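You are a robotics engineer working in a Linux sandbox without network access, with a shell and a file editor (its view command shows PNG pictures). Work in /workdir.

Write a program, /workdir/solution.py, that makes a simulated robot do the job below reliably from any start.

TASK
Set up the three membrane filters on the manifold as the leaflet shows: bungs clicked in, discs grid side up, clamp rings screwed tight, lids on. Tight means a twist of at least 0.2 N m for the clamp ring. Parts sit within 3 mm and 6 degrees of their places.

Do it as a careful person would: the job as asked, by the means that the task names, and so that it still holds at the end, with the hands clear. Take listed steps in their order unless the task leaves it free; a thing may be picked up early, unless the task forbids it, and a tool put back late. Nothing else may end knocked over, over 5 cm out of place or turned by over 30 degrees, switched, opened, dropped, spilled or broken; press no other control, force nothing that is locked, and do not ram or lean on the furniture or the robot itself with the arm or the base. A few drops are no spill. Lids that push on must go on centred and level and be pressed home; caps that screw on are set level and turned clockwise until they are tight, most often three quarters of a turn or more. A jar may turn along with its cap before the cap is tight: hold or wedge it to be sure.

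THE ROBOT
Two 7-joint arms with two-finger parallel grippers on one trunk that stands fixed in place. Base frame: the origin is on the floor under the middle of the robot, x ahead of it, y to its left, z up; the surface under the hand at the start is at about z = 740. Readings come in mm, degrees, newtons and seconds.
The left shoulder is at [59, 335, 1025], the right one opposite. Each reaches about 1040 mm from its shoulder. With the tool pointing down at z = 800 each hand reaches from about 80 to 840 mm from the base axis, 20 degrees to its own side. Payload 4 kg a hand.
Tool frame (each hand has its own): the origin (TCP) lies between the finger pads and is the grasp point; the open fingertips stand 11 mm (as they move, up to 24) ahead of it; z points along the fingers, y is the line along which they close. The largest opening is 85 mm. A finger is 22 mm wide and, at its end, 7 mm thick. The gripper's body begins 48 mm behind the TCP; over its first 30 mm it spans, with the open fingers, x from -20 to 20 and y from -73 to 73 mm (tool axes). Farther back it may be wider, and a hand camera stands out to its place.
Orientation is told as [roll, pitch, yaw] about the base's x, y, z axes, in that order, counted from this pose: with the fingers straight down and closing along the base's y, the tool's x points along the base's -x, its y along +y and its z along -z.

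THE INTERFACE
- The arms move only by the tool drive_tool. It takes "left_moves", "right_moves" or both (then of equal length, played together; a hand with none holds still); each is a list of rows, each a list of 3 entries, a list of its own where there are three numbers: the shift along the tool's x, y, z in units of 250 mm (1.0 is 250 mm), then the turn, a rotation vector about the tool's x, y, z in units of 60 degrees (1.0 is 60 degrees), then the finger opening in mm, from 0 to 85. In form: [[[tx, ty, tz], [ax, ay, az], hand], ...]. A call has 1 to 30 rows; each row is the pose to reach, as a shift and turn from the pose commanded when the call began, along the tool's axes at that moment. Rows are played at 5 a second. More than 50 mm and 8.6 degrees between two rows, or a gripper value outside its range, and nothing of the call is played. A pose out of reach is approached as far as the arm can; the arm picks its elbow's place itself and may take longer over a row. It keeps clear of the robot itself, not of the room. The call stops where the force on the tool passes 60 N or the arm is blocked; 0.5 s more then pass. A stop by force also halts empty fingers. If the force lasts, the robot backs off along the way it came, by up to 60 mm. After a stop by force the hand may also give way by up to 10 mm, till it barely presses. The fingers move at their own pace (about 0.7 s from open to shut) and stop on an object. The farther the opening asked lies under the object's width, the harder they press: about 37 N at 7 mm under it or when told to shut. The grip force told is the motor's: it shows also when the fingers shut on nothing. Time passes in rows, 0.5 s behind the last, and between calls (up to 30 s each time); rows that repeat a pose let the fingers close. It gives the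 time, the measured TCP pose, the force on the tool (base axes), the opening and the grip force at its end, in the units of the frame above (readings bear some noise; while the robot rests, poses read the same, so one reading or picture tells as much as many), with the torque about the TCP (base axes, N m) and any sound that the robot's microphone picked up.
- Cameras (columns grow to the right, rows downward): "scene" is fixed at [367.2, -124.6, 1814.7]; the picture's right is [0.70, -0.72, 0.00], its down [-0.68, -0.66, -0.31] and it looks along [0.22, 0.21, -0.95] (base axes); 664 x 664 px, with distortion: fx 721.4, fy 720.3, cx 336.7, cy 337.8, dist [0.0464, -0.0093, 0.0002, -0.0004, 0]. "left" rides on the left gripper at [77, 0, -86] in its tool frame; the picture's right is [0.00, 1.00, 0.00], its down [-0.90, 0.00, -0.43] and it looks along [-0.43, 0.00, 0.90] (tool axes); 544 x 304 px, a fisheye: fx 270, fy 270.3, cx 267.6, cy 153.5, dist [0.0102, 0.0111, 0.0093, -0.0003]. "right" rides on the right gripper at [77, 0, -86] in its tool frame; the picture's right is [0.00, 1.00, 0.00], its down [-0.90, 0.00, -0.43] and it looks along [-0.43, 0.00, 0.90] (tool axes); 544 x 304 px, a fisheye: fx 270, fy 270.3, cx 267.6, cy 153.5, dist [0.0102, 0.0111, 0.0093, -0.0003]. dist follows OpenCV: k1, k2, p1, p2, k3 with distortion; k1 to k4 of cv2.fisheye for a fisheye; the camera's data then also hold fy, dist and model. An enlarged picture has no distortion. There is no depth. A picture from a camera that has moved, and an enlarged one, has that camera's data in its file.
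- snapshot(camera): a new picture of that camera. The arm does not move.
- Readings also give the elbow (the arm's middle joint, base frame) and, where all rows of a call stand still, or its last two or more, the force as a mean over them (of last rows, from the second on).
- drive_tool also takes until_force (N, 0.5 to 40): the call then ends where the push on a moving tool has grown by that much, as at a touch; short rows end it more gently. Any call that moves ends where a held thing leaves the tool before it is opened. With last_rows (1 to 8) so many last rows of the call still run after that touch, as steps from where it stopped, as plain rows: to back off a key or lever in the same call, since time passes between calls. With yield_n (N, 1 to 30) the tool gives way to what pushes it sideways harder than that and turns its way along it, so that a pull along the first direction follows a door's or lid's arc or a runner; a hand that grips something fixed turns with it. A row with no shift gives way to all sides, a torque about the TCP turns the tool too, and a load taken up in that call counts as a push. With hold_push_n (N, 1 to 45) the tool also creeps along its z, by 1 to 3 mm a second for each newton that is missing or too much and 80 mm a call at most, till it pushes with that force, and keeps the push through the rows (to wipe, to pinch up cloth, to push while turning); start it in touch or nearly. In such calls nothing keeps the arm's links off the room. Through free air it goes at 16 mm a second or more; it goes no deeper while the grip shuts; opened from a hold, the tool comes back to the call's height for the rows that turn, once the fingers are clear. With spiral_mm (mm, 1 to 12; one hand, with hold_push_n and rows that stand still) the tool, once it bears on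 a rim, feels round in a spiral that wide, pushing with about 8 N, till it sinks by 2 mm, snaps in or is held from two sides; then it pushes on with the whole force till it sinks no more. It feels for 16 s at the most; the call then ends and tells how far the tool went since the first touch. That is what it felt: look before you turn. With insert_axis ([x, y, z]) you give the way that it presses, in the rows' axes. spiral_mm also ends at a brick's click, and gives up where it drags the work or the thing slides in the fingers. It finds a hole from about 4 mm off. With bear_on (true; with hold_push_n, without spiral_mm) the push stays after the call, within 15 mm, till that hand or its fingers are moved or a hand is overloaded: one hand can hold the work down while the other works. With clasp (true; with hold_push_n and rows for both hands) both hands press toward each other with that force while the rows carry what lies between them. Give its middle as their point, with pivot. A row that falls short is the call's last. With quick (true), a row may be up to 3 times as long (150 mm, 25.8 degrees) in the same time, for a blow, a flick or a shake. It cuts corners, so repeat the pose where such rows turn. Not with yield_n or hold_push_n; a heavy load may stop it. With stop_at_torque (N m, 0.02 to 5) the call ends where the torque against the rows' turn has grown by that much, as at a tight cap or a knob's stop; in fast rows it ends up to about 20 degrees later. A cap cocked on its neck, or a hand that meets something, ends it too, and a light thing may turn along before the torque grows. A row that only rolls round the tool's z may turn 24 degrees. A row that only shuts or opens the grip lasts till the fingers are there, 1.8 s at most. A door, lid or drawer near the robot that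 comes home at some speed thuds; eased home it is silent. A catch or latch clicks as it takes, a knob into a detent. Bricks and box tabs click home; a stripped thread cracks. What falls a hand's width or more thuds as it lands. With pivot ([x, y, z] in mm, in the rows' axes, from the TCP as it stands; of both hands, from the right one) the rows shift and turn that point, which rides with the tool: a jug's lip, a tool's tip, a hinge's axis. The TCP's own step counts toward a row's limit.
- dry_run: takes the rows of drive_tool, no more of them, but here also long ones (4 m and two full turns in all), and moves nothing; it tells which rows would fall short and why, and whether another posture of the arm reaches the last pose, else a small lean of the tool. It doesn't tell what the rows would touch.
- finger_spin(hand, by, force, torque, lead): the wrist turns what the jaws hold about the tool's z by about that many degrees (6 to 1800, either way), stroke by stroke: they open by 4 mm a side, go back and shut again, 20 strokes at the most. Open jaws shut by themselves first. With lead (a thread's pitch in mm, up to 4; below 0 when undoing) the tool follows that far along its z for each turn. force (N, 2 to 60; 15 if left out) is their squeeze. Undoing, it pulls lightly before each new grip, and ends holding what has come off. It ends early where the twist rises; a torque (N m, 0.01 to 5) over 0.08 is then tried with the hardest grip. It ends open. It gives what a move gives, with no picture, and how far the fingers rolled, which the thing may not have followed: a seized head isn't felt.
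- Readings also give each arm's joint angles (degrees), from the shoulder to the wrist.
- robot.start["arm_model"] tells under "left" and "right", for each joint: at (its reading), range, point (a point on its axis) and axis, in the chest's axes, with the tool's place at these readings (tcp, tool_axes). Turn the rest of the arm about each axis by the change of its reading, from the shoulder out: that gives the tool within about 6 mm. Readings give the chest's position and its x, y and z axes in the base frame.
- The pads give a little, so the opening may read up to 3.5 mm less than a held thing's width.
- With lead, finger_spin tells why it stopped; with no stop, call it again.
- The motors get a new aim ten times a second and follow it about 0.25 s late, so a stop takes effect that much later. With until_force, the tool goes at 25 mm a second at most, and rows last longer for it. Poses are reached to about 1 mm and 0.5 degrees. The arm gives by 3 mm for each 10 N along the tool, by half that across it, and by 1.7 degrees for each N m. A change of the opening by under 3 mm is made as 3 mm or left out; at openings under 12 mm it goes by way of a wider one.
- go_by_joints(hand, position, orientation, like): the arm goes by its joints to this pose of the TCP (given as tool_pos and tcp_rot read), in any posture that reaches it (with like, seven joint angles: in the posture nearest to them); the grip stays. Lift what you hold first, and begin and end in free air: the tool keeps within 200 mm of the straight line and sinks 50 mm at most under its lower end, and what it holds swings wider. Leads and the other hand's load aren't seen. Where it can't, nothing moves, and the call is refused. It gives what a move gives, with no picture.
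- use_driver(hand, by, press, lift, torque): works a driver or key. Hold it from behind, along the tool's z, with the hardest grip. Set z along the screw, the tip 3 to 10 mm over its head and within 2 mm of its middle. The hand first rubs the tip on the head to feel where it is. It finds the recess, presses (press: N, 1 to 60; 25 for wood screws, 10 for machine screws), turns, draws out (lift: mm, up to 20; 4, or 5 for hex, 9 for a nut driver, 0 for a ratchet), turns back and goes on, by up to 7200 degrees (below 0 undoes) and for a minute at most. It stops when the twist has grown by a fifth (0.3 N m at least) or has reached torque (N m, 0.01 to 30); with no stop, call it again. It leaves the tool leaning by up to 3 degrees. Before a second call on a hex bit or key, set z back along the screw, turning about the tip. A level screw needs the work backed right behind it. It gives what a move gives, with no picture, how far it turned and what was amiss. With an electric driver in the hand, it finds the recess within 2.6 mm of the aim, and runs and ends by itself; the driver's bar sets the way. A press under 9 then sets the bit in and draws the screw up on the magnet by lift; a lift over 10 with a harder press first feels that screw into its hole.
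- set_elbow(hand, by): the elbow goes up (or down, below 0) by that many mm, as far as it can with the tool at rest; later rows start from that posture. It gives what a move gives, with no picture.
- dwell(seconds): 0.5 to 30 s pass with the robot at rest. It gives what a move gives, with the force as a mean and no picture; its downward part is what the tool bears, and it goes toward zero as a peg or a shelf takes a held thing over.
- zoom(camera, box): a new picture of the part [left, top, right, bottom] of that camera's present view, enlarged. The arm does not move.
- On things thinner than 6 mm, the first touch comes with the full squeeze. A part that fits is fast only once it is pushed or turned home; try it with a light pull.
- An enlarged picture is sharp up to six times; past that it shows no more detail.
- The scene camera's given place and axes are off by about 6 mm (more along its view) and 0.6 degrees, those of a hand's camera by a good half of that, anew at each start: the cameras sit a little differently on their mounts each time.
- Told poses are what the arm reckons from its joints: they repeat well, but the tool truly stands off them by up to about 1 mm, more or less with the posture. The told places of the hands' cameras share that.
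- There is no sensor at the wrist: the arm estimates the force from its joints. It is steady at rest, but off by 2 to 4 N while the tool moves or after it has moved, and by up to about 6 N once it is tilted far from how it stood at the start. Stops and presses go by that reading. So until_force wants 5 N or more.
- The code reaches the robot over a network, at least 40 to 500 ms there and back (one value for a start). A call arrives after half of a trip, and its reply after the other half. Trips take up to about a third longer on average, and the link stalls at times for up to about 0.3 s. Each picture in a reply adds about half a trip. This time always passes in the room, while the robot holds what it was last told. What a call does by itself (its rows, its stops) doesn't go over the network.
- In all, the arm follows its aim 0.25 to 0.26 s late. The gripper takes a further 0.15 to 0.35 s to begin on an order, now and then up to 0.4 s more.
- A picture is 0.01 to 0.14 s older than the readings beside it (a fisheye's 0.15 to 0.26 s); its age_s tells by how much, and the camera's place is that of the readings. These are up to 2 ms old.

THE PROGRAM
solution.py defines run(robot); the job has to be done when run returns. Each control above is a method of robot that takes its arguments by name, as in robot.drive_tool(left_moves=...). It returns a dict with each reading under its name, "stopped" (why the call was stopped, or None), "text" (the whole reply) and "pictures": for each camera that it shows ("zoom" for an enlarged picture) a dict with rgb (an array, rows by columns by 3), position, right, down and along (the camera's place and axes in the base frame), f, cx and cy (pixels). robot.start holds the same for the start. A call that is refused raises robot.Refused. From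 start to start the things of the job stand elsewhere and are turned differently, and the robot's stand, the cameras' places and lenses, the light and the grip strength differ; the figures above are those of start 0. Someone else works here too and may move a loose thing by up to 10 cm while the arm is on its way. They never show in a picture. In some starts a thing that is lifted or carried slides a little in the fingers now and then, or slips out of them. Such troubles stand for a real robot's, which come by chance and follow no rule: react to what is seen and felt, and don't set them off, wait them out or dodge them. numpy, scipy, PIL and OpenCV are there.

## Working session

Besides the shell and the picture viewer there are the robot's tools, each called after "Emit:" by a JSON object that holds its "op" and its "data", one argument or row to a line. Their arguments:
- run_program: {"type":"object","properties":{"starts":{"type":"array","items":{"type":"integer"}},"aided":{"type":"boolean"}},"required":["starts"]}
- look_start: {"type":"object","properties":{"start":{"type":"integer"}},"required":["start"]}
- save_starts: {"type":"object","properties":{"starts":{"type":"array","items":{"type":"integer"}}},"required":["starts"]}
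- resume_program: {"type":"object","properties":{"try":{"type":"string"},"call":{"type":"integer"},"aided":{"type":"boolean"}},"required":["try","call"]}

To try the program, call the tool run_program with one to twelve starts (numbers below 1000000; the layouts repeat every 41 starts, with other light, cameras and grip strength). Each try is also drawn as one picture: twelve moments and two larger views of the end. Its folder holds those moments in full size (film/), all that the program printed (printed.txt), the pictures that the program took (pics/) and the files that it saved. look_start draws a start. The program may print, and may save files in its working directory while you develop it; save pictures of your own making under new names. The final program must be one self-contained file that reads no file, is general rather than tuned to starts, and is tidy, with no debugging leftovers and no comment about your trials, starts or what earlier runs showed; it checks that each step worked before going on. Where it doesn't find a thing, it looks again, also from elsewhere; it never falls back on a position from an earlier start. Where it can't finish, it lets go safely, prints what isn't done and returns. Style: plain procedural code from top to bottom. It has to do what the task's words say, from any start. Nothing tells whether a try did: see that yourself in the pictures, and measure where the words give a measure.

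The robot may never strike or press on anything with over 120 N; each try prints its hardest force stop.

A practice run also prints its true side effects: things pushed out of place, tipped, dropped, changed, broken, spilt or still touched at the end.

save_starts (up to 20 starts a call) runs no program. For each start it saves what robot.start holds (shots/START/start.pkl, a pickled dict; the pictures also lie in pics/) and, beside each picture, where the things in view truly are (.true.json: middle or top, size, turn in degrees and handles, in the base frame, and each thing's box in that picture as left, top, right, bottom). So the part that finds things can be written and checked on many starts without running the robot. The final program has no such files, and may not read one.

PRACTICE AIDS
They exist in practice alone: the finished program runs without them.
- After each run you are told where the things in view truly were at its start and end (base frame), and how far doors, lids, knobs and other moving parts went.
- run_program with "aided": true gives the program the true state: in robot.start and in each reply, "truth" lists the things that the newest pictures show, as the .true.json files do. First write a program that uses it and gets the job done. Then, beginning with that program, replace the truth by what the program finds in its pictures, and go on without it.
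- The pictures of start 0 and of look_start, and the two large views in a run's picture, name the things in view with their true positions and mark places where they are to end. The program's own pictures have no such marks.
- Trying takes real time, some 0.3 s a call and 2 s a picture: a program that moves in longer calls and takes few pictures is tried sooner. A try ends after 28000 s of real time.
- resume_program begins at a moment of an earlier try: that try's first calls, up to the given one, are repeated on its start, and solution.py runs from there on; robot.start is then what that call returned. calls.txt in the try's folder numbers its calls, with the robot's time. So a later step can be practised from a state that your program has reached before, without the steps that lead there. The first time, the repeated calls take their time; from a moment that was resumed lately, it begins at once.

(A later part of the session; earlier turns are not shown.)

```bash
cd /workdir; ls; cat mk.sh; wc -l src/*; awk 'length>120 {print FILENAME": "FNR}' src/*.py
```

```text
__pycache__
bench.pkl
bench0.py
bench1.py
bench2.py
bench3.py
bench4.py
bench5.py
bench6.py
bench7.py
dat.py
devlog.py
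e1.py
e2.py
ed.py
exp.py
expbase.py
fake.py
geo.py
lg.sh
lib.py
lib0.py
m1.png
m2.png
m3.png
mk.sh
mont.py
mounts.pkl
o0
o1
obs.pkl
odd.sh
ov.sh
pics
pk.pkl
pm.py
runs
shots
solution.py
src
src_018
src_021
src_023
src_026
src_030
src_037
src_038
src_039
start0
t1.py
t10.py
t11.py
t12.py
t13.py
t14.py
t15.py
t16.py
t17.py
t18.py
t19.py
t2.py
t20.py
t21.py
t22.py
t23.py
t24.py
t25.py
t3.py
t4.py
t5.py
t6.py
t7.py
t8.py
t9.py
truth.py
#!/bin/sh
cat /workdir/src/[a-z]_*.py > /workdir/solution.py
[ "$1" = final ] || cat /workdir/devlog.py $1 >> /workdir/solution.py
python -m py_compile /workdir/solution.py && wc -l /workdir/solution.py
  250 src/a_base.py
  267 src/b_motion.py
  253 src/c_vision.py
  272 src/d_survey.py
  296 src/e_grasp.py
  358 src/f_build.py
 1696 total
src/d_survey.py: 66
```

```bash
cd /workdir; cat src/a_base.py src/b_motion.py
```

```text
"""Sets up three membrane filters on a vacuum manifold.

The hand cameras survey the table and calibrate themselves on a clamp ring. Every part is a solid
of revolution, so one edge model serves to find it on the table, to measure how it sits in the
fingers and to check it on the manifold. Lengths are in mm, angles in degrees, forces in N.
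"""
from itertools import product

import cv2
import numpy as np
from scipy.linalg import eigvalsh
from scipy.optimize import least_squares
from scipy.spatial.transform import Rotation

HANDS = ("left", "right")
AHEAD, LEFT, UP = np.eye(3)
FINGERS_DOWN = np.diag([-1.0, 1.0, -1.0])
TABLE = 740.0
REST = {"left": (335, 310, 1235), "right": (340, -430, 1120)}

# The parts in the leaflet's order, and the height of each one's underside once it is in place.
ORDER = ("socket", "bung", "holder", "disc", "funnel", "ring", "lid")
SEAT = dict(zip(ORDER, TABLE + np.array([48, 54, 56, 110, 114, 110, 171])))
SOCKET_PITCH = 95.0
DISC_BAR = 15.0
STAND_HEIGHT = 27.0

# Each part as tubes (inner radius, outer radius, from height, to height) and rims (radius, height).
TUBES = {
    "socket": [(14.15, 17.45, 4, 18.8), (15.4, 17.45, 18.8, 20)],
    "bung": [(4.75, 13.8, 0.7, 14.6), (4.75, 17.5, 14.6, 24.8), (6.2, 17.5, 24.8, 26)],
    "holder": [(0, 4.5, 0, 24), (0, 20, 24, 45), (0, 24.95, 45, 54), (19.45, 24.95, 54, 57), (20.4, 24.95, 57, 58)],
    "disc": [(0, 18.95, 1, 6)],
    "funnel": [(19.65, 24.45, 0.5, 5), (19.65, 21.95, 5, 64)],
    "ring": [(25.4, 29.5, 1, 18), (22.6, 29.5, 18, 20)],
    "lid": [(0, 18.5, 0, 7), (0, 23, 7, 10), (0, 22, 10, 11), (0, 7, 11, 25.5), (0, 5.5, 25.5, 27)],
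}
RIMS = {
    "socket": [(17.45, 20), (15.4, 20), (14.15, 18.8)],
    "bung": [(17.5, 26), (6.2, 26), (4.75, 24.8), (17.5, 14.6), (13.8, 0.7), (4.75, 0.7)],
    "holder": [(24.95, 58), (20.4, 58), (19.45, 57), (24.95, 45), (20, 24), (4.5, 0)],
    "disc": [(18.2, 6), (18.95, 6), (18.95, 1)],
    "funnel": [(21.95, 64), (19.65, 64), (24.45, 0.5)],
    "ring": [(29.5, 20), (22.6, 20), (29.5, 1), (25.4, 1)],
    "lid": [(23, 10), (22, 11), (23, 7), (5.5, 27), (7, 25.5), (18.5, 0)],
}
HEIGHT = {kind: tubes[-1][3] for kind, tubes in TUBES.items()}
RADIUS = {kind: max(tube[1] for tube in tubes) for kind, tubes in TUBES.items()}

# How far above level a part's axis points in the ways it can lie after a fall.
FALLEN = {"bung": (-90, 0, 15), "holder": (13,), "disc": (90, 65),
          "funnel": (-90, -2), "ring": (-90, 0), "lid": (-90, -46)}

# Grips from a part's top and from its underside: width, opening to ask, height of the fingertips.
GRIP = {
    "bung": ((34, 30, 16.5), (27, 23, 11)),
    "holder": ((49.6, 46, 43), (39.6, 36, 37)),
    "disc": ((38, 35.5, 0.4), (38, 35.5, 5.2)),
    "funnel": ((43.5, 39.5, 40), (48.5, 45, 10)),
    "ring": ((58.4, 54, 10.5), (58.4, 54, 9)),
    "lid": ((14, 12, 12.5), (37, 34, 6)),
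}

now = {}      # the newest readings
arms = {}     # each arm's joint model and rest posture
aim = {}      # the pose last commanded of each hand
asked = {}    # the finger opening last asked of each hand
held = {}     # for a hand that carries a part: the part, in the tool's frame
lens = {}     # each hand camera as told, in the tool's frame
mount = {}    # each hand camera's error: shift and turn in its own axes
world = {}    # loose parts, stacks on the manifold, boxes to keep clear of, and what has happened


# ---------------------------------------------------------------- geometry and kinematics

def unit(v):
    return v / (np.linalg.norm(v, axis=-1, keepdims=True) + 1e-12)


def angle(a, b):
    return float(np.degrees(np.arccos(np.clip(a @ b, -1, 1))))


def apart(a, b):
    """Distance as seen from above."""
    return float(np.hypot(a[0] - b[0], a[1] - b[1]))


def turn(axis, degrees):
    return Rotation.from_rotvec(np.multiply.outer(np.radians(degrees), axis)).as_matrix()


def towards(a, b):
    """The smallest turn that takes direction a to direction b."""
    return turn(unit(np.cross(a, b)), angle(a, b))


def frame(axis):
    """Axes whose z is this axis and whose y is level."""
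    side = LEFT if abs(axis[2]) > 0.99 else np.cross(UP, axis)
    front = unit(np.cross(side, axis))
    return np.column_stack([front, np.cross(axis, front), axis])


def attitude(yaw, lean):
    """Tool axes with the fingers down, leaning about the line along which they close."""
    return turn(UP, yaw) @ FINGERS_DOWN @ turn(LEFT, lean)


def grid(xs, ys, zs=(0,)):
    return np.stack(np.meshgrid(xs, ys, zs, indexing="ij"), -1).reshape(-1, 3).astype(float)


def make_part(kind, base, axis=UP):
    """A part by the middle of its underside and the direction to its top."""
    return {"kind": kind, "base": np.array(base, float), "axis": np.array(axis, float)}


def moved(part, place, spin):
    return make_part(part["kind"], place + spin @ part["base"], spin @ part["axis"])


def relative(part, place, spin):
    return make_part(part["kind"], (part["base"] - place) @ spin, part["axis"] @ spin)


def middle(part):
    return part["base"] + part["axis"] * HEIGHT[part["kind"]] / 2


def times_listed(part, others):
    """How many of the others are of this part's kind and at its spot."""
    return sum(p["kind"] == part["kind"] and apart(middle(p), middle(part)) < 12 for p in others)


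def seated(kind, stack):
    return make_part(kind, stack["place"] + SEAT[kind] * UP)


def skin(part):
    """Points on the part's outer edges."""
    a = np.radians(np.arange(0, 360, 45))
    rings = [np.c_[r * np.cos(a), r * np.sin(a), 0 * a + z] for _, r, *ends in TUBES[part["kind"]] for z in ends]
    return part["base"] + np.vstack(rings + [np.zeros(3)]) @ frame(part["axis"]).T


def resting(kind, rise, heading=0.0, floor=TABLE):
    """A part at rest with its axis this far above level."""
    axis = turn(UP, heading) @ turn(LEFT, -rise) @ AHEAD
    return make_part(kind, UP * (floor - skin(make_part(kind, np.zeros(3), axis))[:, 2].min()), axis)


def ways_to_rest(kind, rises, step):
    """Parts at rest whose axes point all round at each of these rises, about step degrees apart."""
    return [resting(kind, rise, heading) for rise in rises
            for heading in np.linspace(0, 360, int(359 * np.cos(np.radians(rise)) / step) + 1, endpoint=False)]


def placed_over(part, spot):
    """The part shifted sideways until its middle is over the spot."""
    return moved(part, np.r_[spot[:2] - middle(part)[:2], 0], np.eye(3))


def pose(hand):
    spin = Rotation.from_euler("xyz", now[hand + "_tcp_rot"], degrees=True)
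    return np.array(now[hand + "_tool_pos"], float), spin.as_matrix() @ FINGERS_DOWN


def joints(hand):
    return np.array(now[hand + "_joint angles"], float)


def other(hand):
    return HANDS[1 - HANDS.index(hand)]


def forward(hand, q):
    """Tool places, tool axes, joint points and joint axes for rows of joint angles."""
    arm = arms[hand]
    spin, shift = np.tile(np.eye(3), (len(q), 1, 1)), np.zeros((len(q), 3))
    points, axes = [], []
    for point, axis, change in zip(arm["point"], arm["axis"], (q - arm["at"]).T):
        points.append(spin @ point + shift)
        axes.append(spin @ axis)
        spin = spin @ turn(axis, change)
        shift = points[-1] - spin @ point
    return spin @ arm["tcp"] + shift, spin @ arm["axes"], np.stack(points, 1), np.stack(axes, 1)


def inverse(hand, places, spins, near=None):
    """Elbow-up joint angles for tool poses, and the degrees left to the nearest limit."""
    arm = arms[hand]
    shoulder, elbow, wrist = arm["point"][[1, 3, 5]]
    upper, fore = np.linalg.norm(elbow - shoulder), np.linalg.norm(wrist - elbow)
    goal = places - np.linalg.norm(arm["tcp"] - wrist) * spins[..., 2]
    span = goal - [*arm["point"][0, :2], shoulder[2]]
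    reach = np.clip(np.linalg.norm(span, axis=1), 200, upper + fore - 2)
    q = np.zeros((len(goal), 7))
    q[:, 0] = np.arctan2(span[:, 1], span[:, 0]) * arm["axis"][0, 2]
    q[:, 1] = np.arccos(unit(span)[:, 2]) - np.arccos((reach**2 + upper**2 - fore**2) / (2 * upper * reach))
    q[:, 3] = np.arccos((reach**2 - upper**2 - fore**2) / (2 * upper * fore))
    q = np.degrees(q)
    if near is not None:
        q[:, 2] = near[..., 2]
    for _ in range(7):
        _, _, points, axes = forward(hand, q)
        lever = np.cross(axes[:, [0, 1, 3]], points[:, [5]] - points[:, [0, 1, 3]])
        step = np.linalg.solve(lever @ lever.transpose(0, 2, 1) + 4 * np.eye(3),
                               lever @ (goal - points[:, 5])[:, :, None])
        q[:, [0, 1, 3]] += np.clip(np.degrees(step[:, :, 0]), -25, 25)
    _, straight, points, axes = forward(hand, q)
    basis = np.stack([np.cross(axes[:, 5], axes[:, 4]), axes[:, 5], axes[:, 4]], 2)
    m = basis.transpose(0, 2, 1) @ spins @ straight.transpose(0, 2, 1) @ basis
    q[:, 4] = np.degrees(np.arctan2(m[:, 1, 2], m[:, 0, 2]))
    q[:, 5] = np.degrees(np.arccos(np.clip(m[:, 2, 2], -1, 1)))
    q[:, 6] = np.degrees(np.arctan2(m[:, 2, 1], -m[:, 2, 0]))
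    mirror = (q * [1, 1, 1, 1, 1, -1, 1] + [180, 180, 180, 180, 360, 180, 360]) % 360 - 180
    if near is None:
        swap = np.abs(q[:, 4]) > 100
    else:
        swap = np.abs(mirror - near)[:, 4:6].sum(1) < np.abs(q - near)[:, 4:6].sum(1)
    q = np.where(swap[:, None], mirror, q)
    slack = np.minimum(q - arm["range"][:, 0], arm["range"][:, 1] - q).min(1)
    slack = np.minimum(slack, np.minimum(q[:, 3] - 18, np.abs(q[:, 5]) - 8))
    slack[np.linalg.norm(goal - points[:, 5], axis=1) > 1] = -99
    return q, slack


def read_robot(start):
    now.update(start)
    world.update(parts=[], phantoms=[], tried=[], dropped=set(), stacks=[], snaps=[])
    world.update(manifold=[], room=[], clutter=[], bumps=[], wall=0.0, front=0.0)
    held.clear()
    origin, chest = np.array(start["chest position"]), np.array(start["chest axes"])
    for hand in HANDS:
        model, picture = start["arm_model"][hand], start["pictures"][hand]
        arms[hand] = {
            "at": np.array(model["at"]),
            "range": np.array(model["range"]),
            "point": origin + np.array(model["point"]) @ chest,
            "axis": unit(np.array(model["axis"]) @ chest),
            "tcp": origin + np.array(model["tcp"]) @ chest,
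            "axes": Rotation.from_matrix((np.array(model["tool_axes"]) @ chest).T).as_matrix(),
        }
        arms[hand]["rest"] = inverse(hand, np.array([REST[hand]]), attitude(180, 0))[0][0]
        place, spin = aim[hand] = pose(hand)
        lens[hand] = {**picture, "position": (picture["position"] - place) @ spin}
        lens[hand].update({name: picture[name] @ spin for name in ("right", "down", "along")})
        mount[hand] = np.zeros(6)
        asked[hand] = 85.0


# ---------------------------------------------------------------- clearance and motion

TOUCHED = "changed by as much as was asked"


def fingertip(opening):
    """How far the fingertips stand ahead of the TCP."""
    return np.sqrt(57.15**2 - (opening / 2 - 5.5)**2) - 32.6


def hull(opening):
    """The gripper with its camera as balls (x, y, z, radius) in the tool's frame."""
    gap, tip = opening / 2, fingertip(opening)
    balls = [(0, 0, -88, 30), (0, 0, -115, 38), (0, 0, -150, 44), (0, 0, -190, 44), (0, 0, -230, 44),
             (0, 0, -270, 46), (83, 0, -94, 22), (83, 0, -110, 22), (55, 0, -120, 16), (58, 0, -155, 20),
             (-39, 0, -95, 19), (-39, 0, -112, 19)]
    finger = ((3.5, 3.5, 3.5), (4.5, 12, 4), (6, 22, 5), (9, 33, 6), (17, 43, 7), (24, 51, 7))
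    for s in (-1, 1):
        balls += [(55, 30 * s, -155, 21), (0, 28 * s, -85, 22), (0, 60 * s, -84, 10),
                  (0, s * (gap / 2 + 42), tip / 2 - 68, 9)]
        for x in (-1, 1):
            balls += [(7.5 * x, s * (gap + y), tip - z, r) for y, z, r in finger]
            balls += [(13 * x, s * (gap + 7.5), tip - 44.5, 6.5), (13 * x, s * (gap / 2 + 10), tip / 2 - 61, 6.5)]
    return np.array(balls, float)


def bulk(hand, q, opening, load=None):
    """Centres and radii of balls that cover the arm and its load, for rows of joint angles."""
    places, spins, points, _ = forward(hand, q)
    balls = hull(opening)
    if load:
        balls = np.vstack([balls, np.insert(skin(load), 3, 2.0, axis=1)])
    share = np.linspace(0, 1, 6)[:, None]
    centres = [places[:, None] + balls[:, :3] @ spins.transpose(0, 2, 1),
               points[:, [5]] * (1 - share) + points[:, [3]] * share,
               points[:, [3]] * (1 - share[1:3]) + points[:, [1]] * share[1:3]]
    return np.concatenate(centres, 1), np.r_[balls[:, 3], 56, 46, 46, 46, 50, 64, 52, 50]


def posts(skip):
    """Upright cylinders (place, radius, top) round all that stands about, except at skip."""
    found = [(arms[hand]["point"][0], 55, arms[hand]["point"][1, 2] + 60) for hand in HANDS]
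    for part in world["parts"]:
        points = skin(part)
        radius = np.linalg.norm((points - middle(part))[:, :2], axis=1).max()
        found.append((middle(part), radius, points[:, 2].max()))
    for stack in world["stacks"]:
        found += [(stack["place"], RADIUS[kind], SEAT[kind] + HEIGHT[kind]) for kind in stack["has"]]
    return [post for post in found if skip is None or apart(post[0], skip) > 15]


def room_gaps(hand, q, opening, load=None, skip=None):
    """Distances to the table, which fingertips may come nearer, and to each post and box, for rows of joint angles."""
    centres, radii = bulk(hand, q, opening, load)
    gaps = [centres[..., 2] - TABLE + 14 * (radii < 5)]
    for place, radius, top in posts(skip):
        side, over = np.linalg.norm(centres[..., :2] - place[:2], axis=2) - radius, centres[..., 2] - top
        gaps.append(np.where((side > 0) & (over > 0), np.hypot(side, over), np.maximum(side, over)))
    for centre, axes, half in world["manifold"] + world["room"] + world["clutter"] + world["bumps"]:
        out = np.abs((centres - centre) @ axes) - half
        gaps.append(np.linalg.norm(np.maximum(out, 0), axis=2) + np.minimum(out.max(2), 0))
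    return (np.array(gaps) - radii).min(2).T


def arm_gap(hand, q, opening, their_q, their_opening):
    """Distance to the other arm, which has one posture for all rows or one for each."""
    mine, radii = bulk(hand, q, opening)
    theirs, sizes = bulk(other(hand), np.atleast_2d(their_q), their_opening)
    square = (mine**2).sum(2)[:, :, None] + (theirs**2).sum(2)[:, None] - 2 * mine @ theirs.transpose(0, 2, 1)
    return (np.sqrt(np.abs(square)) - radii[:, None] - sizes).min((1, 2))


def crowding(gap):
    return np.where(gap > -6, np.maximum(16 - gap, 0)**2 / 16 + 5 * np.maximum(3 - gap, 0), np.inf)


def rate(hand, stations, spins, opening, load=None, skip=None):
    """Postures at the first station, and a cost, for candidates that each pass all stations in one attitude."""
    first, cost = inverse(hand, stations[0], spins)[0], np.zeros(len(spins))
    for places in stations:
        load = load if places is stations[0] else None
        q, slack = inverse(hand, places, spins, first)
        fine = np.isfinite(cost) & (slack > 3) & (np.abs(q - first).max(1) < 50)
        cost[~fine] = np.inf
        if fine.any():
            gap = np.minimum(room_gaps(hand, q[fine], opening, load, skip).min(1),
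                             arm_gap(hand, q[fine], opening, arms[other(hand)]["rest"], 85) - 25)
            cost[fine] = np.maximum(cost[fine], crowding(gap) + np.maximum(22 - slack[fine], 0) / 4)
    return first, cost + np.abs(first[:, 6]) / 120 + np.abs(first[:, 4]) / 60


def follow(robot, hand, poses, **options):
    """Plays tool poses as rows and keeps track of the commanded pose; gives the reason if the call was stopped."""
    here, facing = aim[hand]
    rows = [[((place - here) @ facing / 250).tolist(),
             (Rotation.from_matrix(facing.T @ spin).as_rotvec(degrees=True) / 60).tolist(), float(asked[hand])]
            for place, spin in poses]
    now.update(robot.drive_tool(**{hand + "_moves": rows}, **options))
    if "snap" in now["text"].partition("heard:")[2].partition("\n")[0]:
        world["snaps"].append(pose(hand)[0])
    place, spin = aim[hand] = poses[-1]
    if TOUCHED in (now["stopped"] or ""):
        way = unit(place - here)
        aim[hand] = here + way * ((pose(hand)[0] - here) @ way), spin
    elif now["stopped"] or "out of reach" in now["text"]:
        aim[hand] = pose(hand)
    return now["stopped"]


def glide(robot, hand, place=None, spin=None, step=40.0, **options):
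    """Moves in a straight line; gives the reason if the move was stopped."""
    here, facing = aim[hand]
    shift = np.zeros(3) if place is None else place - here
    swing = np.zeros(3) if spin is None else Rotation.from_matrix(spin @ facing.T).as_rotvec(degrees=True)
    count = int(min(max(np.linalg.norm(shift) / step, np.linalg.norm(swing) / 8), 28)) + 1
    shares = np.arange(1, count + 1) / count
    return follow(robot, hand, [(here + s * shift, turn(swing, s) @ facing) for s in shares], **options)


def move_by(robot, hand, shift, step=40.0):
    return glide(robot, hand, aim[hand][0] + shift, step=step)


def settle(robot, hand, place, spin):
    """Moves to a pose in free air; gives whether the readings agree with it."""
    idle = np.array(now[hand + "_wrist_force"])
    for _ in range(3):
        if glide(robot, hand, place, spin, step=25) or np.linalg.norm(now[hand + "_wrist_force"] - idle) > 10:
            return False
        reached, turned = pose(hand)
        off = np.abs(reached - place) > 1.3
        askew = Rotation.from_matrix(spin.T @ turned).magnitude() > np.radians(2)
        if not (off.any() or askew):
            return True
        aim[hand] = np.where(off, reached, place), turned if askew else spin
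    return False


def feel_along(robot, hand, goal, way, stages, force):
    """Nears the goal along a line, stage by stage, until something firm is in the way; gives how far it still is."""
    touches = [np.inf]
    for left in stages:
        while glide(robot, hand, goal - left * way, step=5, until_force=force):
            touches.append((goal - pose(hand)[0]) @ way)
            if TOUCHED not in now["stopped"] or touches[-2] - touches[-1] < 1 or len(touches) > 3:
                return touches[-1]
    return (goal - pose(hand)[0]) @ way


def set_fingers(robot, hand, opening):
    if opening != asked[hand]:
        asked[hand] = opening
        glide(robot, hand)


def swing_to(robot, hand, q, halvings=4):
    """Goes to a posture by the joints, in legs short enough to be nearly straight; gives whether it got there."""
    path = np.linspace(joints(hand), q, 5)
    places, spins, _, _ = forward(hand, path)
    if not halvings or np.linalg.norm(places - np.linspace(places[0], places[-1], 5), axis=1).max() < 35:
        angles = Rotation.from_matrix(spins[-1] @ FINGERS_DOWN).as_euler("xyz", degrees=True)
        try:
            now.update(robot.go_by_joints(hand=hand, position=places[-1].tolist(), orientation=angles.tolist(),
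                                          like=q.tolist()))
        except robot.Refused:
            pass
        else:
            arrived = not now["stopped"] and np.linalg.norm(pose(hand)[0] - places[-1]) < 4
            aim[hand] = (places[-1], spins[-1]) if arrived else pose(hand)
            return arrived
    return halvings > 0 and all(swing_to(robot, hand, leg, halvings - 1) for leg in path[[2, 4]])


def free_space(hand, path):
    """For each posture, the room above where a loose part could be, to each thing and to the other arm."""
    gaps = room_gaps(hand, path, asked[hand], held.get(hand))
    gaps[:, 0] -= 66
    return np.c_[gaps, arm_gap(hand, path, asked[hand], joints(other(hand)), asked[other(hand)]) - 15]


def within(places, zone):
    """Whether each place is beyond the zone's front and under its ceiling."""
    return (places[:, 0] > zone[0]) & (places[:, 2] < zone[1])


def path_is_clear(hand, first, last, margin, zone):
    """Whether the way by the joints stays in the zone and keeps this margin, or gains it away from its ends."""
    path = np.linspace(first, last, int(np.abs(last - first).max() / 4) + 6)
    places = forward(hand, path)[0]
    if not within(places, zone).all():
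        return False
    gaps = free_space(hand, path)
    near_ends = [gaps[i] + np.linalg.norm(places - places[i], axis=1)[:, None] * margin / 180 - 2.5 for i in (0, -1)]
    return (gaps >= np.minimum(margin, np.minimum(*near_ends))).all()


def raised(hand, q, zone):
    """The posture and those straight above it that are no more cramped, each with its lift; low ones are left out."""
    lifts = np.array([0, 35, 70, 110, 160, 230])
    places, spins, _, _ = forward(hand, q[None])
    places = places + lifts[:, None] * UP
    postures, slack = inverse(hand, places, spins[0], q)
    postures[0], slack[0] = q, 1
    gaps = free_space(hand, postures)
    fine = np.cumprod((slack > 0) & within(places, zone) & (gaps > np.minimum(gaps[0] - 2, 8)).all(1)) > 0
    high = fine & (gaps[:, 0] >= min(gaps[fine, 0].max(), 0))
    return list(zip(lifts[high], postures[high]))


def find_route(hand, q, margin, zone=(-np.inf, np.inf)):
    """How far to rise, the postures to pass and how far to sink on the way to a posture, or None."""
    here = joints(hand)
    starts, ends = raised(hand, here, zone), raised(hand, q, zone)
    for (up, first), (down, last) in sorted(product(starts, ends), key=lambda pair: pair[0][0] + pair[1][0]):
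        if path_is_clear(hand, first, last, margin, zone):
            return up, [last], down

    def length(*postures):
        return np.linalg.norm(np.diff([here, *postures, q], axis=0) * [1, 1, 1, 1, 0.4, 0.6, 0.2], axis=1).sum()

    scatter = np.random.default_rng(0).normal(size=(80, 7)) * [25, 20, 0, 20, 15, 20, 20]
    vias = np.vstack([centre + scatter for centre in (arms[hand]["rest"], starts[-1][1], ends[-1][1], (here + q) / 2)])
    vias = np.clip(vias, *(arms[hand]["range"] + [12, -12]).T)
    vias = vias[(free_space(hand, vias).min(1) > margin) & within(forward(hand, vias)[0], zone)]
    vias = sorted(vias, key=length)[:60]
    (up, first), (down, last) = starts[-1], ends[-1]
    outward = [via for via in vias if path_is_clear(hand, first, via, margin, zone)]
    inward = [via for via in vias if path_is_clear(hand, via, last, margin, zone)]
    for a, b in sorted(product(outward, inward), key=lambda pair: length(*pair))[:100]:
        if path_is_clear(hand, a, b, margin, zone):
            return up, [a, last] if a is b else [a, b, last], down
    return None


def travel(robot, hand, q):
    """Takes the arm to a posture, and a load low and over the table if it can; gives whether it got there."""
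    ends = forward(hand, np.array([joints(hand), q]))[0]
    over_table = min(ends[:, 0].min() - 15, world["front"] + 60), ends[:, 2].max() + 100
    route = hand in held and find_route(hand, q, 30, over_table) or find_route(hand, q, 30) or find_route(hand, q, 12)
    if not route:
        return False
    up, postures, down = route
    if up and move_by(robot, hand, up * UP):
        return False
    if not all(swing_to(robot, hand, posture) for posture in postures):
        return False
    return not (down and move_by(robot, hand, -down * UP))


def step_aside(robot, hand):
    """Moves the hand up and a little to the side that has most room, for another view."""
    place, spin = aim[hand]
    places = place + 25 * UP + 20 * turn(UP, np.arange(0, 360, 45)) @ AHEAD
    q, slack = inverse(hand, places, spin, joints(hand))
    room = room_gaps(hand, q, asked[hand])[:, 1:].min(1)
    glide(robot, hand, places[np.argmax(room + 3 * np.minimum(slack, 0))])


def park(robot, hand):
    return np.abs(joints(hand) - arms[hand]["rest"]).max() < 5 or travel(robot, hand, arms[hand]["rest"])


def park_both(robot, first):
    for hand in (first, other(first), first):
        park(robot, hand)
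```

```bash
cd /workdir; cat src/d_survey.py
```

```text
# ---------------------------------------------------------------- survey of the table

XS, YS = np.arange(190.0, 930, 3), np.arange(-350.0, 640, 3)

# Views for calibrating a camera: the hand's yaw and lean, how far aside and how far away the mark is.
SIGHTS = ((180, 25, 0, 390), (180, 28, 0, 165), (115, 5, 45, 170), (115, 10, -110, 350),
          (180, 0, 0, 160), (245, 5, -45, 170), (245, 10, 110, 350))


def good_sight(view, points, margin=5):
    """Whether each point is seen steeply from above, with nothing known in the way."""
    seen = in_sight(view, points, margin) & (unit(camera(view)[0] - points)[:, 2] > 0.66)
    if "covered" in view:
        columns, rows = project(view, points[seen]).astype(int).T
        seen[np.flatnonzero(seen)] = view["covered"][rows, columns] == 0
    return seen


def cover(views, parts):
    """Marks where these parts hide the table in the pictures."""
    for view in views:
        view["covered"] = np.zeros(view["rgb"].shape[:2], np.uint8)
        for part in parts:
            cv2.fillConvexPoly(view["covered"], cv2.convexHull(project(view, skin(part)).astype(np.int32)), 1)


def change_map(views, earlier):
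    """How much the table has changed round each point, from pairs of pictures taken at the same place."""
    spots = grid(XS, YS, [TABLE + 6])
    total, count = np.zeros((2, len(XS), len(YS)))
    for pair in product(views, earlier):
        if np.linalg.norm(pair[0]["position"] - pair[1]["position"]) < 6:
            seen = (good_sight(pair[0], spots) & good_sight(pair[1], spots)).reshape(total.shape)
            new, old = (sample(log_image(view, 1.2), project(view, spots).reshape(*total.shape, 2)) for view in pair)
            total += seen * np.abs(new - old - np.median((new - old)[seen], 0)).max(2)
            count += seen
    return cv2.blur(np.where(count > 0, total / np.maximum(count, 1), 0.1), (9, 9))


def score_map(views, model):
    """How well the model matches with its middle over each point of the table."""
    total, count = np.zeros((2, len(XS), len(YS)))
    shifts = grid(XS, YS) - middle(model) * [1, 1, 0]
    for view in views:
        seen = good_sight(view, middle(model) + shifts).reshape(total.shape)
        scores = np.zeros(total.shape, np.float32)
        for i in range(0, len(XS), 24):
            for j in range(0, len(YS), 24):
                tile = np.s_[i:i + 24, j:j + 24]
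                here = shifts.reshape(*total.shape, 3)[tile][seen[tile]]
                if len(here):
                    placed = moved(model, here.mean(0), np.eye(3))
                    scores[tile][seen[tile]] = match(view, placed, here - here.mean(0), 1.0, 5, False)
        total += 0.7 * seen * cv2.dilate(scores, np.ones((3, 3))) + 0.3 * scores
        count += seen
    return total / (count + 0.3)


def candidates(views, model, least, earlier=()):
    """Parts like the model, scored as shares of a good match; what earlier views showed too counts less."""
    good = {"bung": 0.76, "holder": 0.56, "disc": 0.78, "funnel": 0.55, "ring": 0.8, "lid": 0.72}[model["kind"]]
    scores = score_map(views, model) / good
    if earlier:
        scores -= np.maximum(score_map(earlier, model), 0) / good / 2 + np.interp(world["change"], (0.05, 0.1), (0.2, 0))
    tops = np.argwhere((scores == cv2.dilate(scores, np.ones((9, 9)))) & (scores > least))
    found = []
    for i, j in sorted(tops, key=lambda at: -scores[tuple(at)])[:40]:
        part = placed_over(model, (XS[i], YS[j]))
        seen_in = [view for view in views if good_sight(view, middle(part)[None])[0]]
        if has_its_colour(seen_in, part):
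            best = max(seen_in, key=lambda view: match(view, part, grid((-2, 0, 2), (-2, 0, 2)), 1.0, 5).max())
            doubt = 0.2 * times_listed(part, world["phantoms"]) + 0.03 * times_listed(part, world["tried"])
            found.append({**part, "score": scores[i, j] - doubt, "seen_from": best["joints"]})
    return found


def missing(kind, parts):
    """How many more of this kind there must be, besides these and those in the hands or in place."""
    needed = sum(kind not in stack["has"] for stack in world["stacks"])
    return needed - sum(part["kind"] == kind for part in [*parts, *held.values()])


def choose_parts(found):
    """The best candidates that don't overlap, as many of each kind as are still needed."""
    parts = []
    for part in sorted(found, key=lambda p: -p["score"] - 0.3 * (p["kind"] in ("bung", "funnel", "ring"))):
        taken = [(middle(p), 0.8 * (RADIUS[p["kind"]] + RADIUS[part["kind"]])) for p in parts]
        taken += [(stack["place"], 28) for stack in world["stacks"]]
        if missing(part["kind"], parts) > 0 and all(apart(middle(part), at) > room for at, room in taken):
            parts.append(part)
    return parts


def find_parts(views, earlier):
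    """Looks for the parts as they usually stand, and then in the ways that missing ones may have fallen."""
    kinds = [kind for kind in ORDER[1:] if missing(kind, [])]
    models = [resting(kind, 90, floor=TABLE + {"holder": 2, "disc": DISC_BAR}.get(kind, 0)) for kind in kinds]
    models += [resting("holder", -90)] * ("holder" in kinds)
    found = [part for model in models for part in candidates(views, model, 0.6)]
    for kind in kinds:
        sure = 0.85 if kind in world["dropped"] else 0.65
        if missing(kind, [p for p in choose_parts(found) if p["score"] > sure]):
            for model in ways_to_rest(kind, FALLEN[kind], 20):
                found += candidates(views, model, 0.32 if earlier else 0.42, earlier)
    world["parts"] = choose_parts(found)


def find_manifold(views):
    """Finds the three stacks in their row by their top parts; gives whether it did."""
    stacks = world["stacks"] or [{"has": ["socket"], "fast": True} for _ in range(3)]
    tops = [{"disc": "holder", "ring": "funnel"}.get(stack["has"][-1], stack["has"][-1]) for stack in stacks]
    maps = {kind: score_map(views, make_part(kind, SEAT[kind] * UP)).astype(np.float32) for kind in set(tops)}
    best, centre, axes = 0.28, None, None
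    for yaw in np.arange(-45, 45, 1.0):
        dx, dy, _ = turn(UP, yaw) @ LEFT * SOCKET_PITCH / 3
        trio = np.array([cv2.warpAffine(maps[kind], np.float32([[1, 0, s * dy], [0, 1, s * dx]]), (len(YS), len(XS)))
                         for kind, s in zip(tops, (-1, 0, 1))])
        merit = (trio.min(0) + trio.mean(0)) / 2
        i, j = np.unravel_index(merit.argmax(), merit.shape)
        if merit[i, j] > best:
            best, centre, axes = merit[i, j], np.array([XS[i], YS[j], 0]), turn(UP, yaw)
    if centre is None:
        return False
    for stack, s in zip(stacks, (1, 0, -1)):
        stack["place"] = centre + s * SOCKET_PITCH * axes[:, 1]
    feet = [(centre + s * 135 * axes[:, 1] + (TABLE + 22) * UP, axes, (46, 9, 22)) for s in (-1, 1)]
    world.update(stacks=stacks, manifold=[(centre + (TABLE + 25) * UP, axes, (16, 170, 25)), *feet])
    return True


def step_map(views, spots, across):
    """How much lighter it gets across each of a grid of points on the table."""
    steps = []
    for view in views:
        light = cv2.GaussianBlur(np.log(view["rgb"].astype(np.float32).mean(2) + 20), (0, 0), 0.8)
        step = sample(light, project(view, spots + 2.5 * across)) - sample(light, project(view, spots - 2.5 * across))
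        seen = good_sight(view, spots.reshape(-1, 3), 2).reshape(step.shape)
        steps.append((np.tanh(step / 0.25) * seen, seen))
    total, count = np.sum(steps, 0)
    return total / np.maximum(count, 1)


def find_room(views):
    """Boxes round the wall on the left, the leaflet and whatever stands to the right of the parts."""
    centre = world["stacks"][1]["place"]
    places = np.array([middle(part) for part in world["parts"]] + [centre])
    front, leftmost, rightmost = places[:, 0].min(), places[:, 1].max(), places[:, 1].min()

    xs, ys = np.arange(front, front + 420, 6), np.arange(leftmost + 15, leftmost + 300, 1.5)
    steps = np.abs(step_map(views, grid(xs, ys, [TABLE]).reshape(len(xs), -1, 3), LEFT).mean(0))
    wall = ys[steps.argmax()] if steps.max() > 0.15 else leftmost + 30
    world.update(wall=wall, front=front)

    xs, ys, best = np.arange(40, 240, 2), np.arange(-360, 360, 6), (-1, None, None)
    for yaw in np.arange(-9, 9.1, 1.5):
        spots = (grid(xs, ys, [TABLE]) @ turn(UP, yaw).T + centre).reshape(len(xs), -1, 3)
        steps = cv2.blur(step_map(views, spots, AHEAD), (70, 1), borderType=cv2.BORDER_CONSTANT)
        at = np.unravel_index(steps.argmax(), steps.shape)
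        best = max(best, (steps[at], spots[at], turn(UP, yaw) @ turn(LEFT, 28)), key=lambda entry: entry[0])
    _, foot, slope = best
    edge = min(rightmost - 45, foot[1] - 260)
    world["room"] = [(np.array([500, wall + 200, 1000]), np.eye(3), (2000, 200, 2000)),
                     (np.array([foot[0] + 400, 0, 1000]), np.eye(3), (200, 2000, 2000)),
                     (foot + slope @ [100, 0, 150], slope, (100, 215, 200))]
    world["clutter"] = [(np.array([front + 450, edge - 400, TABLE]), np.eye(3), (500, 400, 80)),
                        (np.array([foot[0], edge - 430, TABLE]) + slope @ [90, 0, 150], slope, (100, 400, 200))]


def lookouts(attempt):
    """Postures from which the left hand sees the whole table, others at each attempt."""
    dx, dy, dz = ((0, 0, 0), (-35, -90, 15), (25, -45, 50))[attempt % 3]
    postures, ys = [], [np.clip(world["wall"] - 190, 320, 420) - 210 * column for column in range(3)]
    for x, lean in ((400, 0), (450, 22), (600, 32)):
        q, slack = inverse("left", grid([x], ys, [TABLE + 300]) + [dx, dy, dz], attitude(180, lean))
        postures += list(q[slack > 0])
        ys.reverse()
    return postures


def photograph_table(robot, postures):
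    park(robot, "right")
    if "left" not in held:
        set_fingers(robot, "left", 85)
    return [look(robot, "left") for q in postures if travel(robot, "left", q)]


def survey(robot, attempt=0):
    """Finds the manifold and the loose parts anew; where a part has rolled to, nothing else stands."""
    first, elsewhere = world["first_views"], attempt % 3
    views = photograph_table(robot, lookouts(attempt) if elsewhere else [view["joints"] for view in first])
    find_manifold(views)
    cover(views, [seated(kind, stack) for stack in world["stacks"] for kind in stack["has"]])
    if not elsewhere:
        world["change"] = change_map(views, first)
    find_parts(views, first)
    centre, _, half = world["first_clutter"][0]
    shift = min([0] + [skin(part)[:, 1].min() - 25 - centre[1] - half[1] for part in world["parts"]])
    world["clutter"] = [(place + shift * LEFT, *rest) for place, *rest in world["first_clutter"]]


def calibrate(robot, hand):
    """Finds the error of the hand camera's mount from near and far views of one part."""
    handy = np.array(REST[hand]) * [1.3, 0.25, 1]
    marks = [part for part in world["parts"] if part["axis"][2] > 0.99 and part["kind"] in ("ring", "bung", "lid")]
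    marks.sort(key=lambda part: apart(part["base"], handy) + 150 * (part["kind"] != "ring"))
    park(robot, other(hand))
    set_fingers(robot, hand, 85)
    for mark in marks[:4]:
        sightings = []
        for yaw, lean, aside, distance in SIGHTS:
            changes = grid((0, -20, 20), (0, 12, 24), (0, 40))
            spins = attitude(yaw + changes[:, 0], lean + changes[:, 1])
            sight = lens[hand]["position"] + aside * lens[hand]["right"] - 0.1 * distance * lens[hand]["down"]
            sight = sight + (distance + changes[:, 2:]) * lens[hand]["along"]
            q, cost = rate(hand, [middle(mark) - (spins @ sight[:, :, None])[..., 0]], spins, 85)
            cost += np.abs(changes).sum(1) / 20
            if cost.min() < 9 and travel(robot, hand, q[cost.argmin()]):
                glide(robot, hand)
                view = look(robot, hand, mark, 18)
                seen = locate(view, mark, 16, 1)
                if not seen:
                    break
                eye, axes = camera(view)
                sightings.append((view, (seen["base"] + HEIGHT[seen["kind"]] * seen["axis"] - eye) @ axes))
        if len(sightings) >= 5 and solve_mount(hand, mark, sightings):
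            return True
    return False


def solve_mount(hand, mark, sightings):
    """Fits the mount's error to where the top of the mark was seen; gives whether all sightings agree."""
    def misses(unknown):
        mount[hand], found = unknown[:6], []
        for view, seen in sightings:
            eye, axes = camera(view)
            miss = (np.array([*unknown[6:], TABLE + HEIGHT[mark["kind"]]]) - eye) @ axes - seen
            trust = (150 / np.linalg.norm(seen))**2 * 0.6
            found.append((miss - (1 - trust) * (miss @ unit(seen)) * unit(seen)) / 0.3)
        return np.r_[np.ravel(found), unknown[:6] / [2.5, 2.5, 5, 0.3, 0.3, 0.3]]

    result = least_squares(misses, np.r_[np.zeros(6), mark["base"][:2]], loss="soft_l1")
    agree = np.abs(misses(result.x)[:-6]).max() < 6
    mount[hand] = result.x[:6] * agree
    return agree


def survey_room(robot):
    """Finds the manifold, the loose parts and the surroundings."""
    for attempt in range(3):
        views = photograph_table(robot, lookouts(attempt))
        if find_manifold(views):
            find_parts(views, [])
            find_room(views)
            cover(views, [part for part in world["parts"] if abs(part["axis"][2]) < 0.99])
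            world.update(first_views=views, first_clutter=world["clutter"], change=change_map([], []))
            return True
    return False


def get_bearings(robot):
    """Surveys roughly, calibrates both cameras and surveys again."""
    for hand in HANDS:
        glide(robot, hand, (pose(hand)[0] + np.array(REST[hand])) / 2)
    uncalibrated = HANDS[::-1]
    for _ in range(3):
        if survey_room(robot):
            uncalibrated = [hand for hand in uncalibrated if not calibrate(robot, hand)]
        if not uncalibrated:
            return survey_room(robot)
    return False
```

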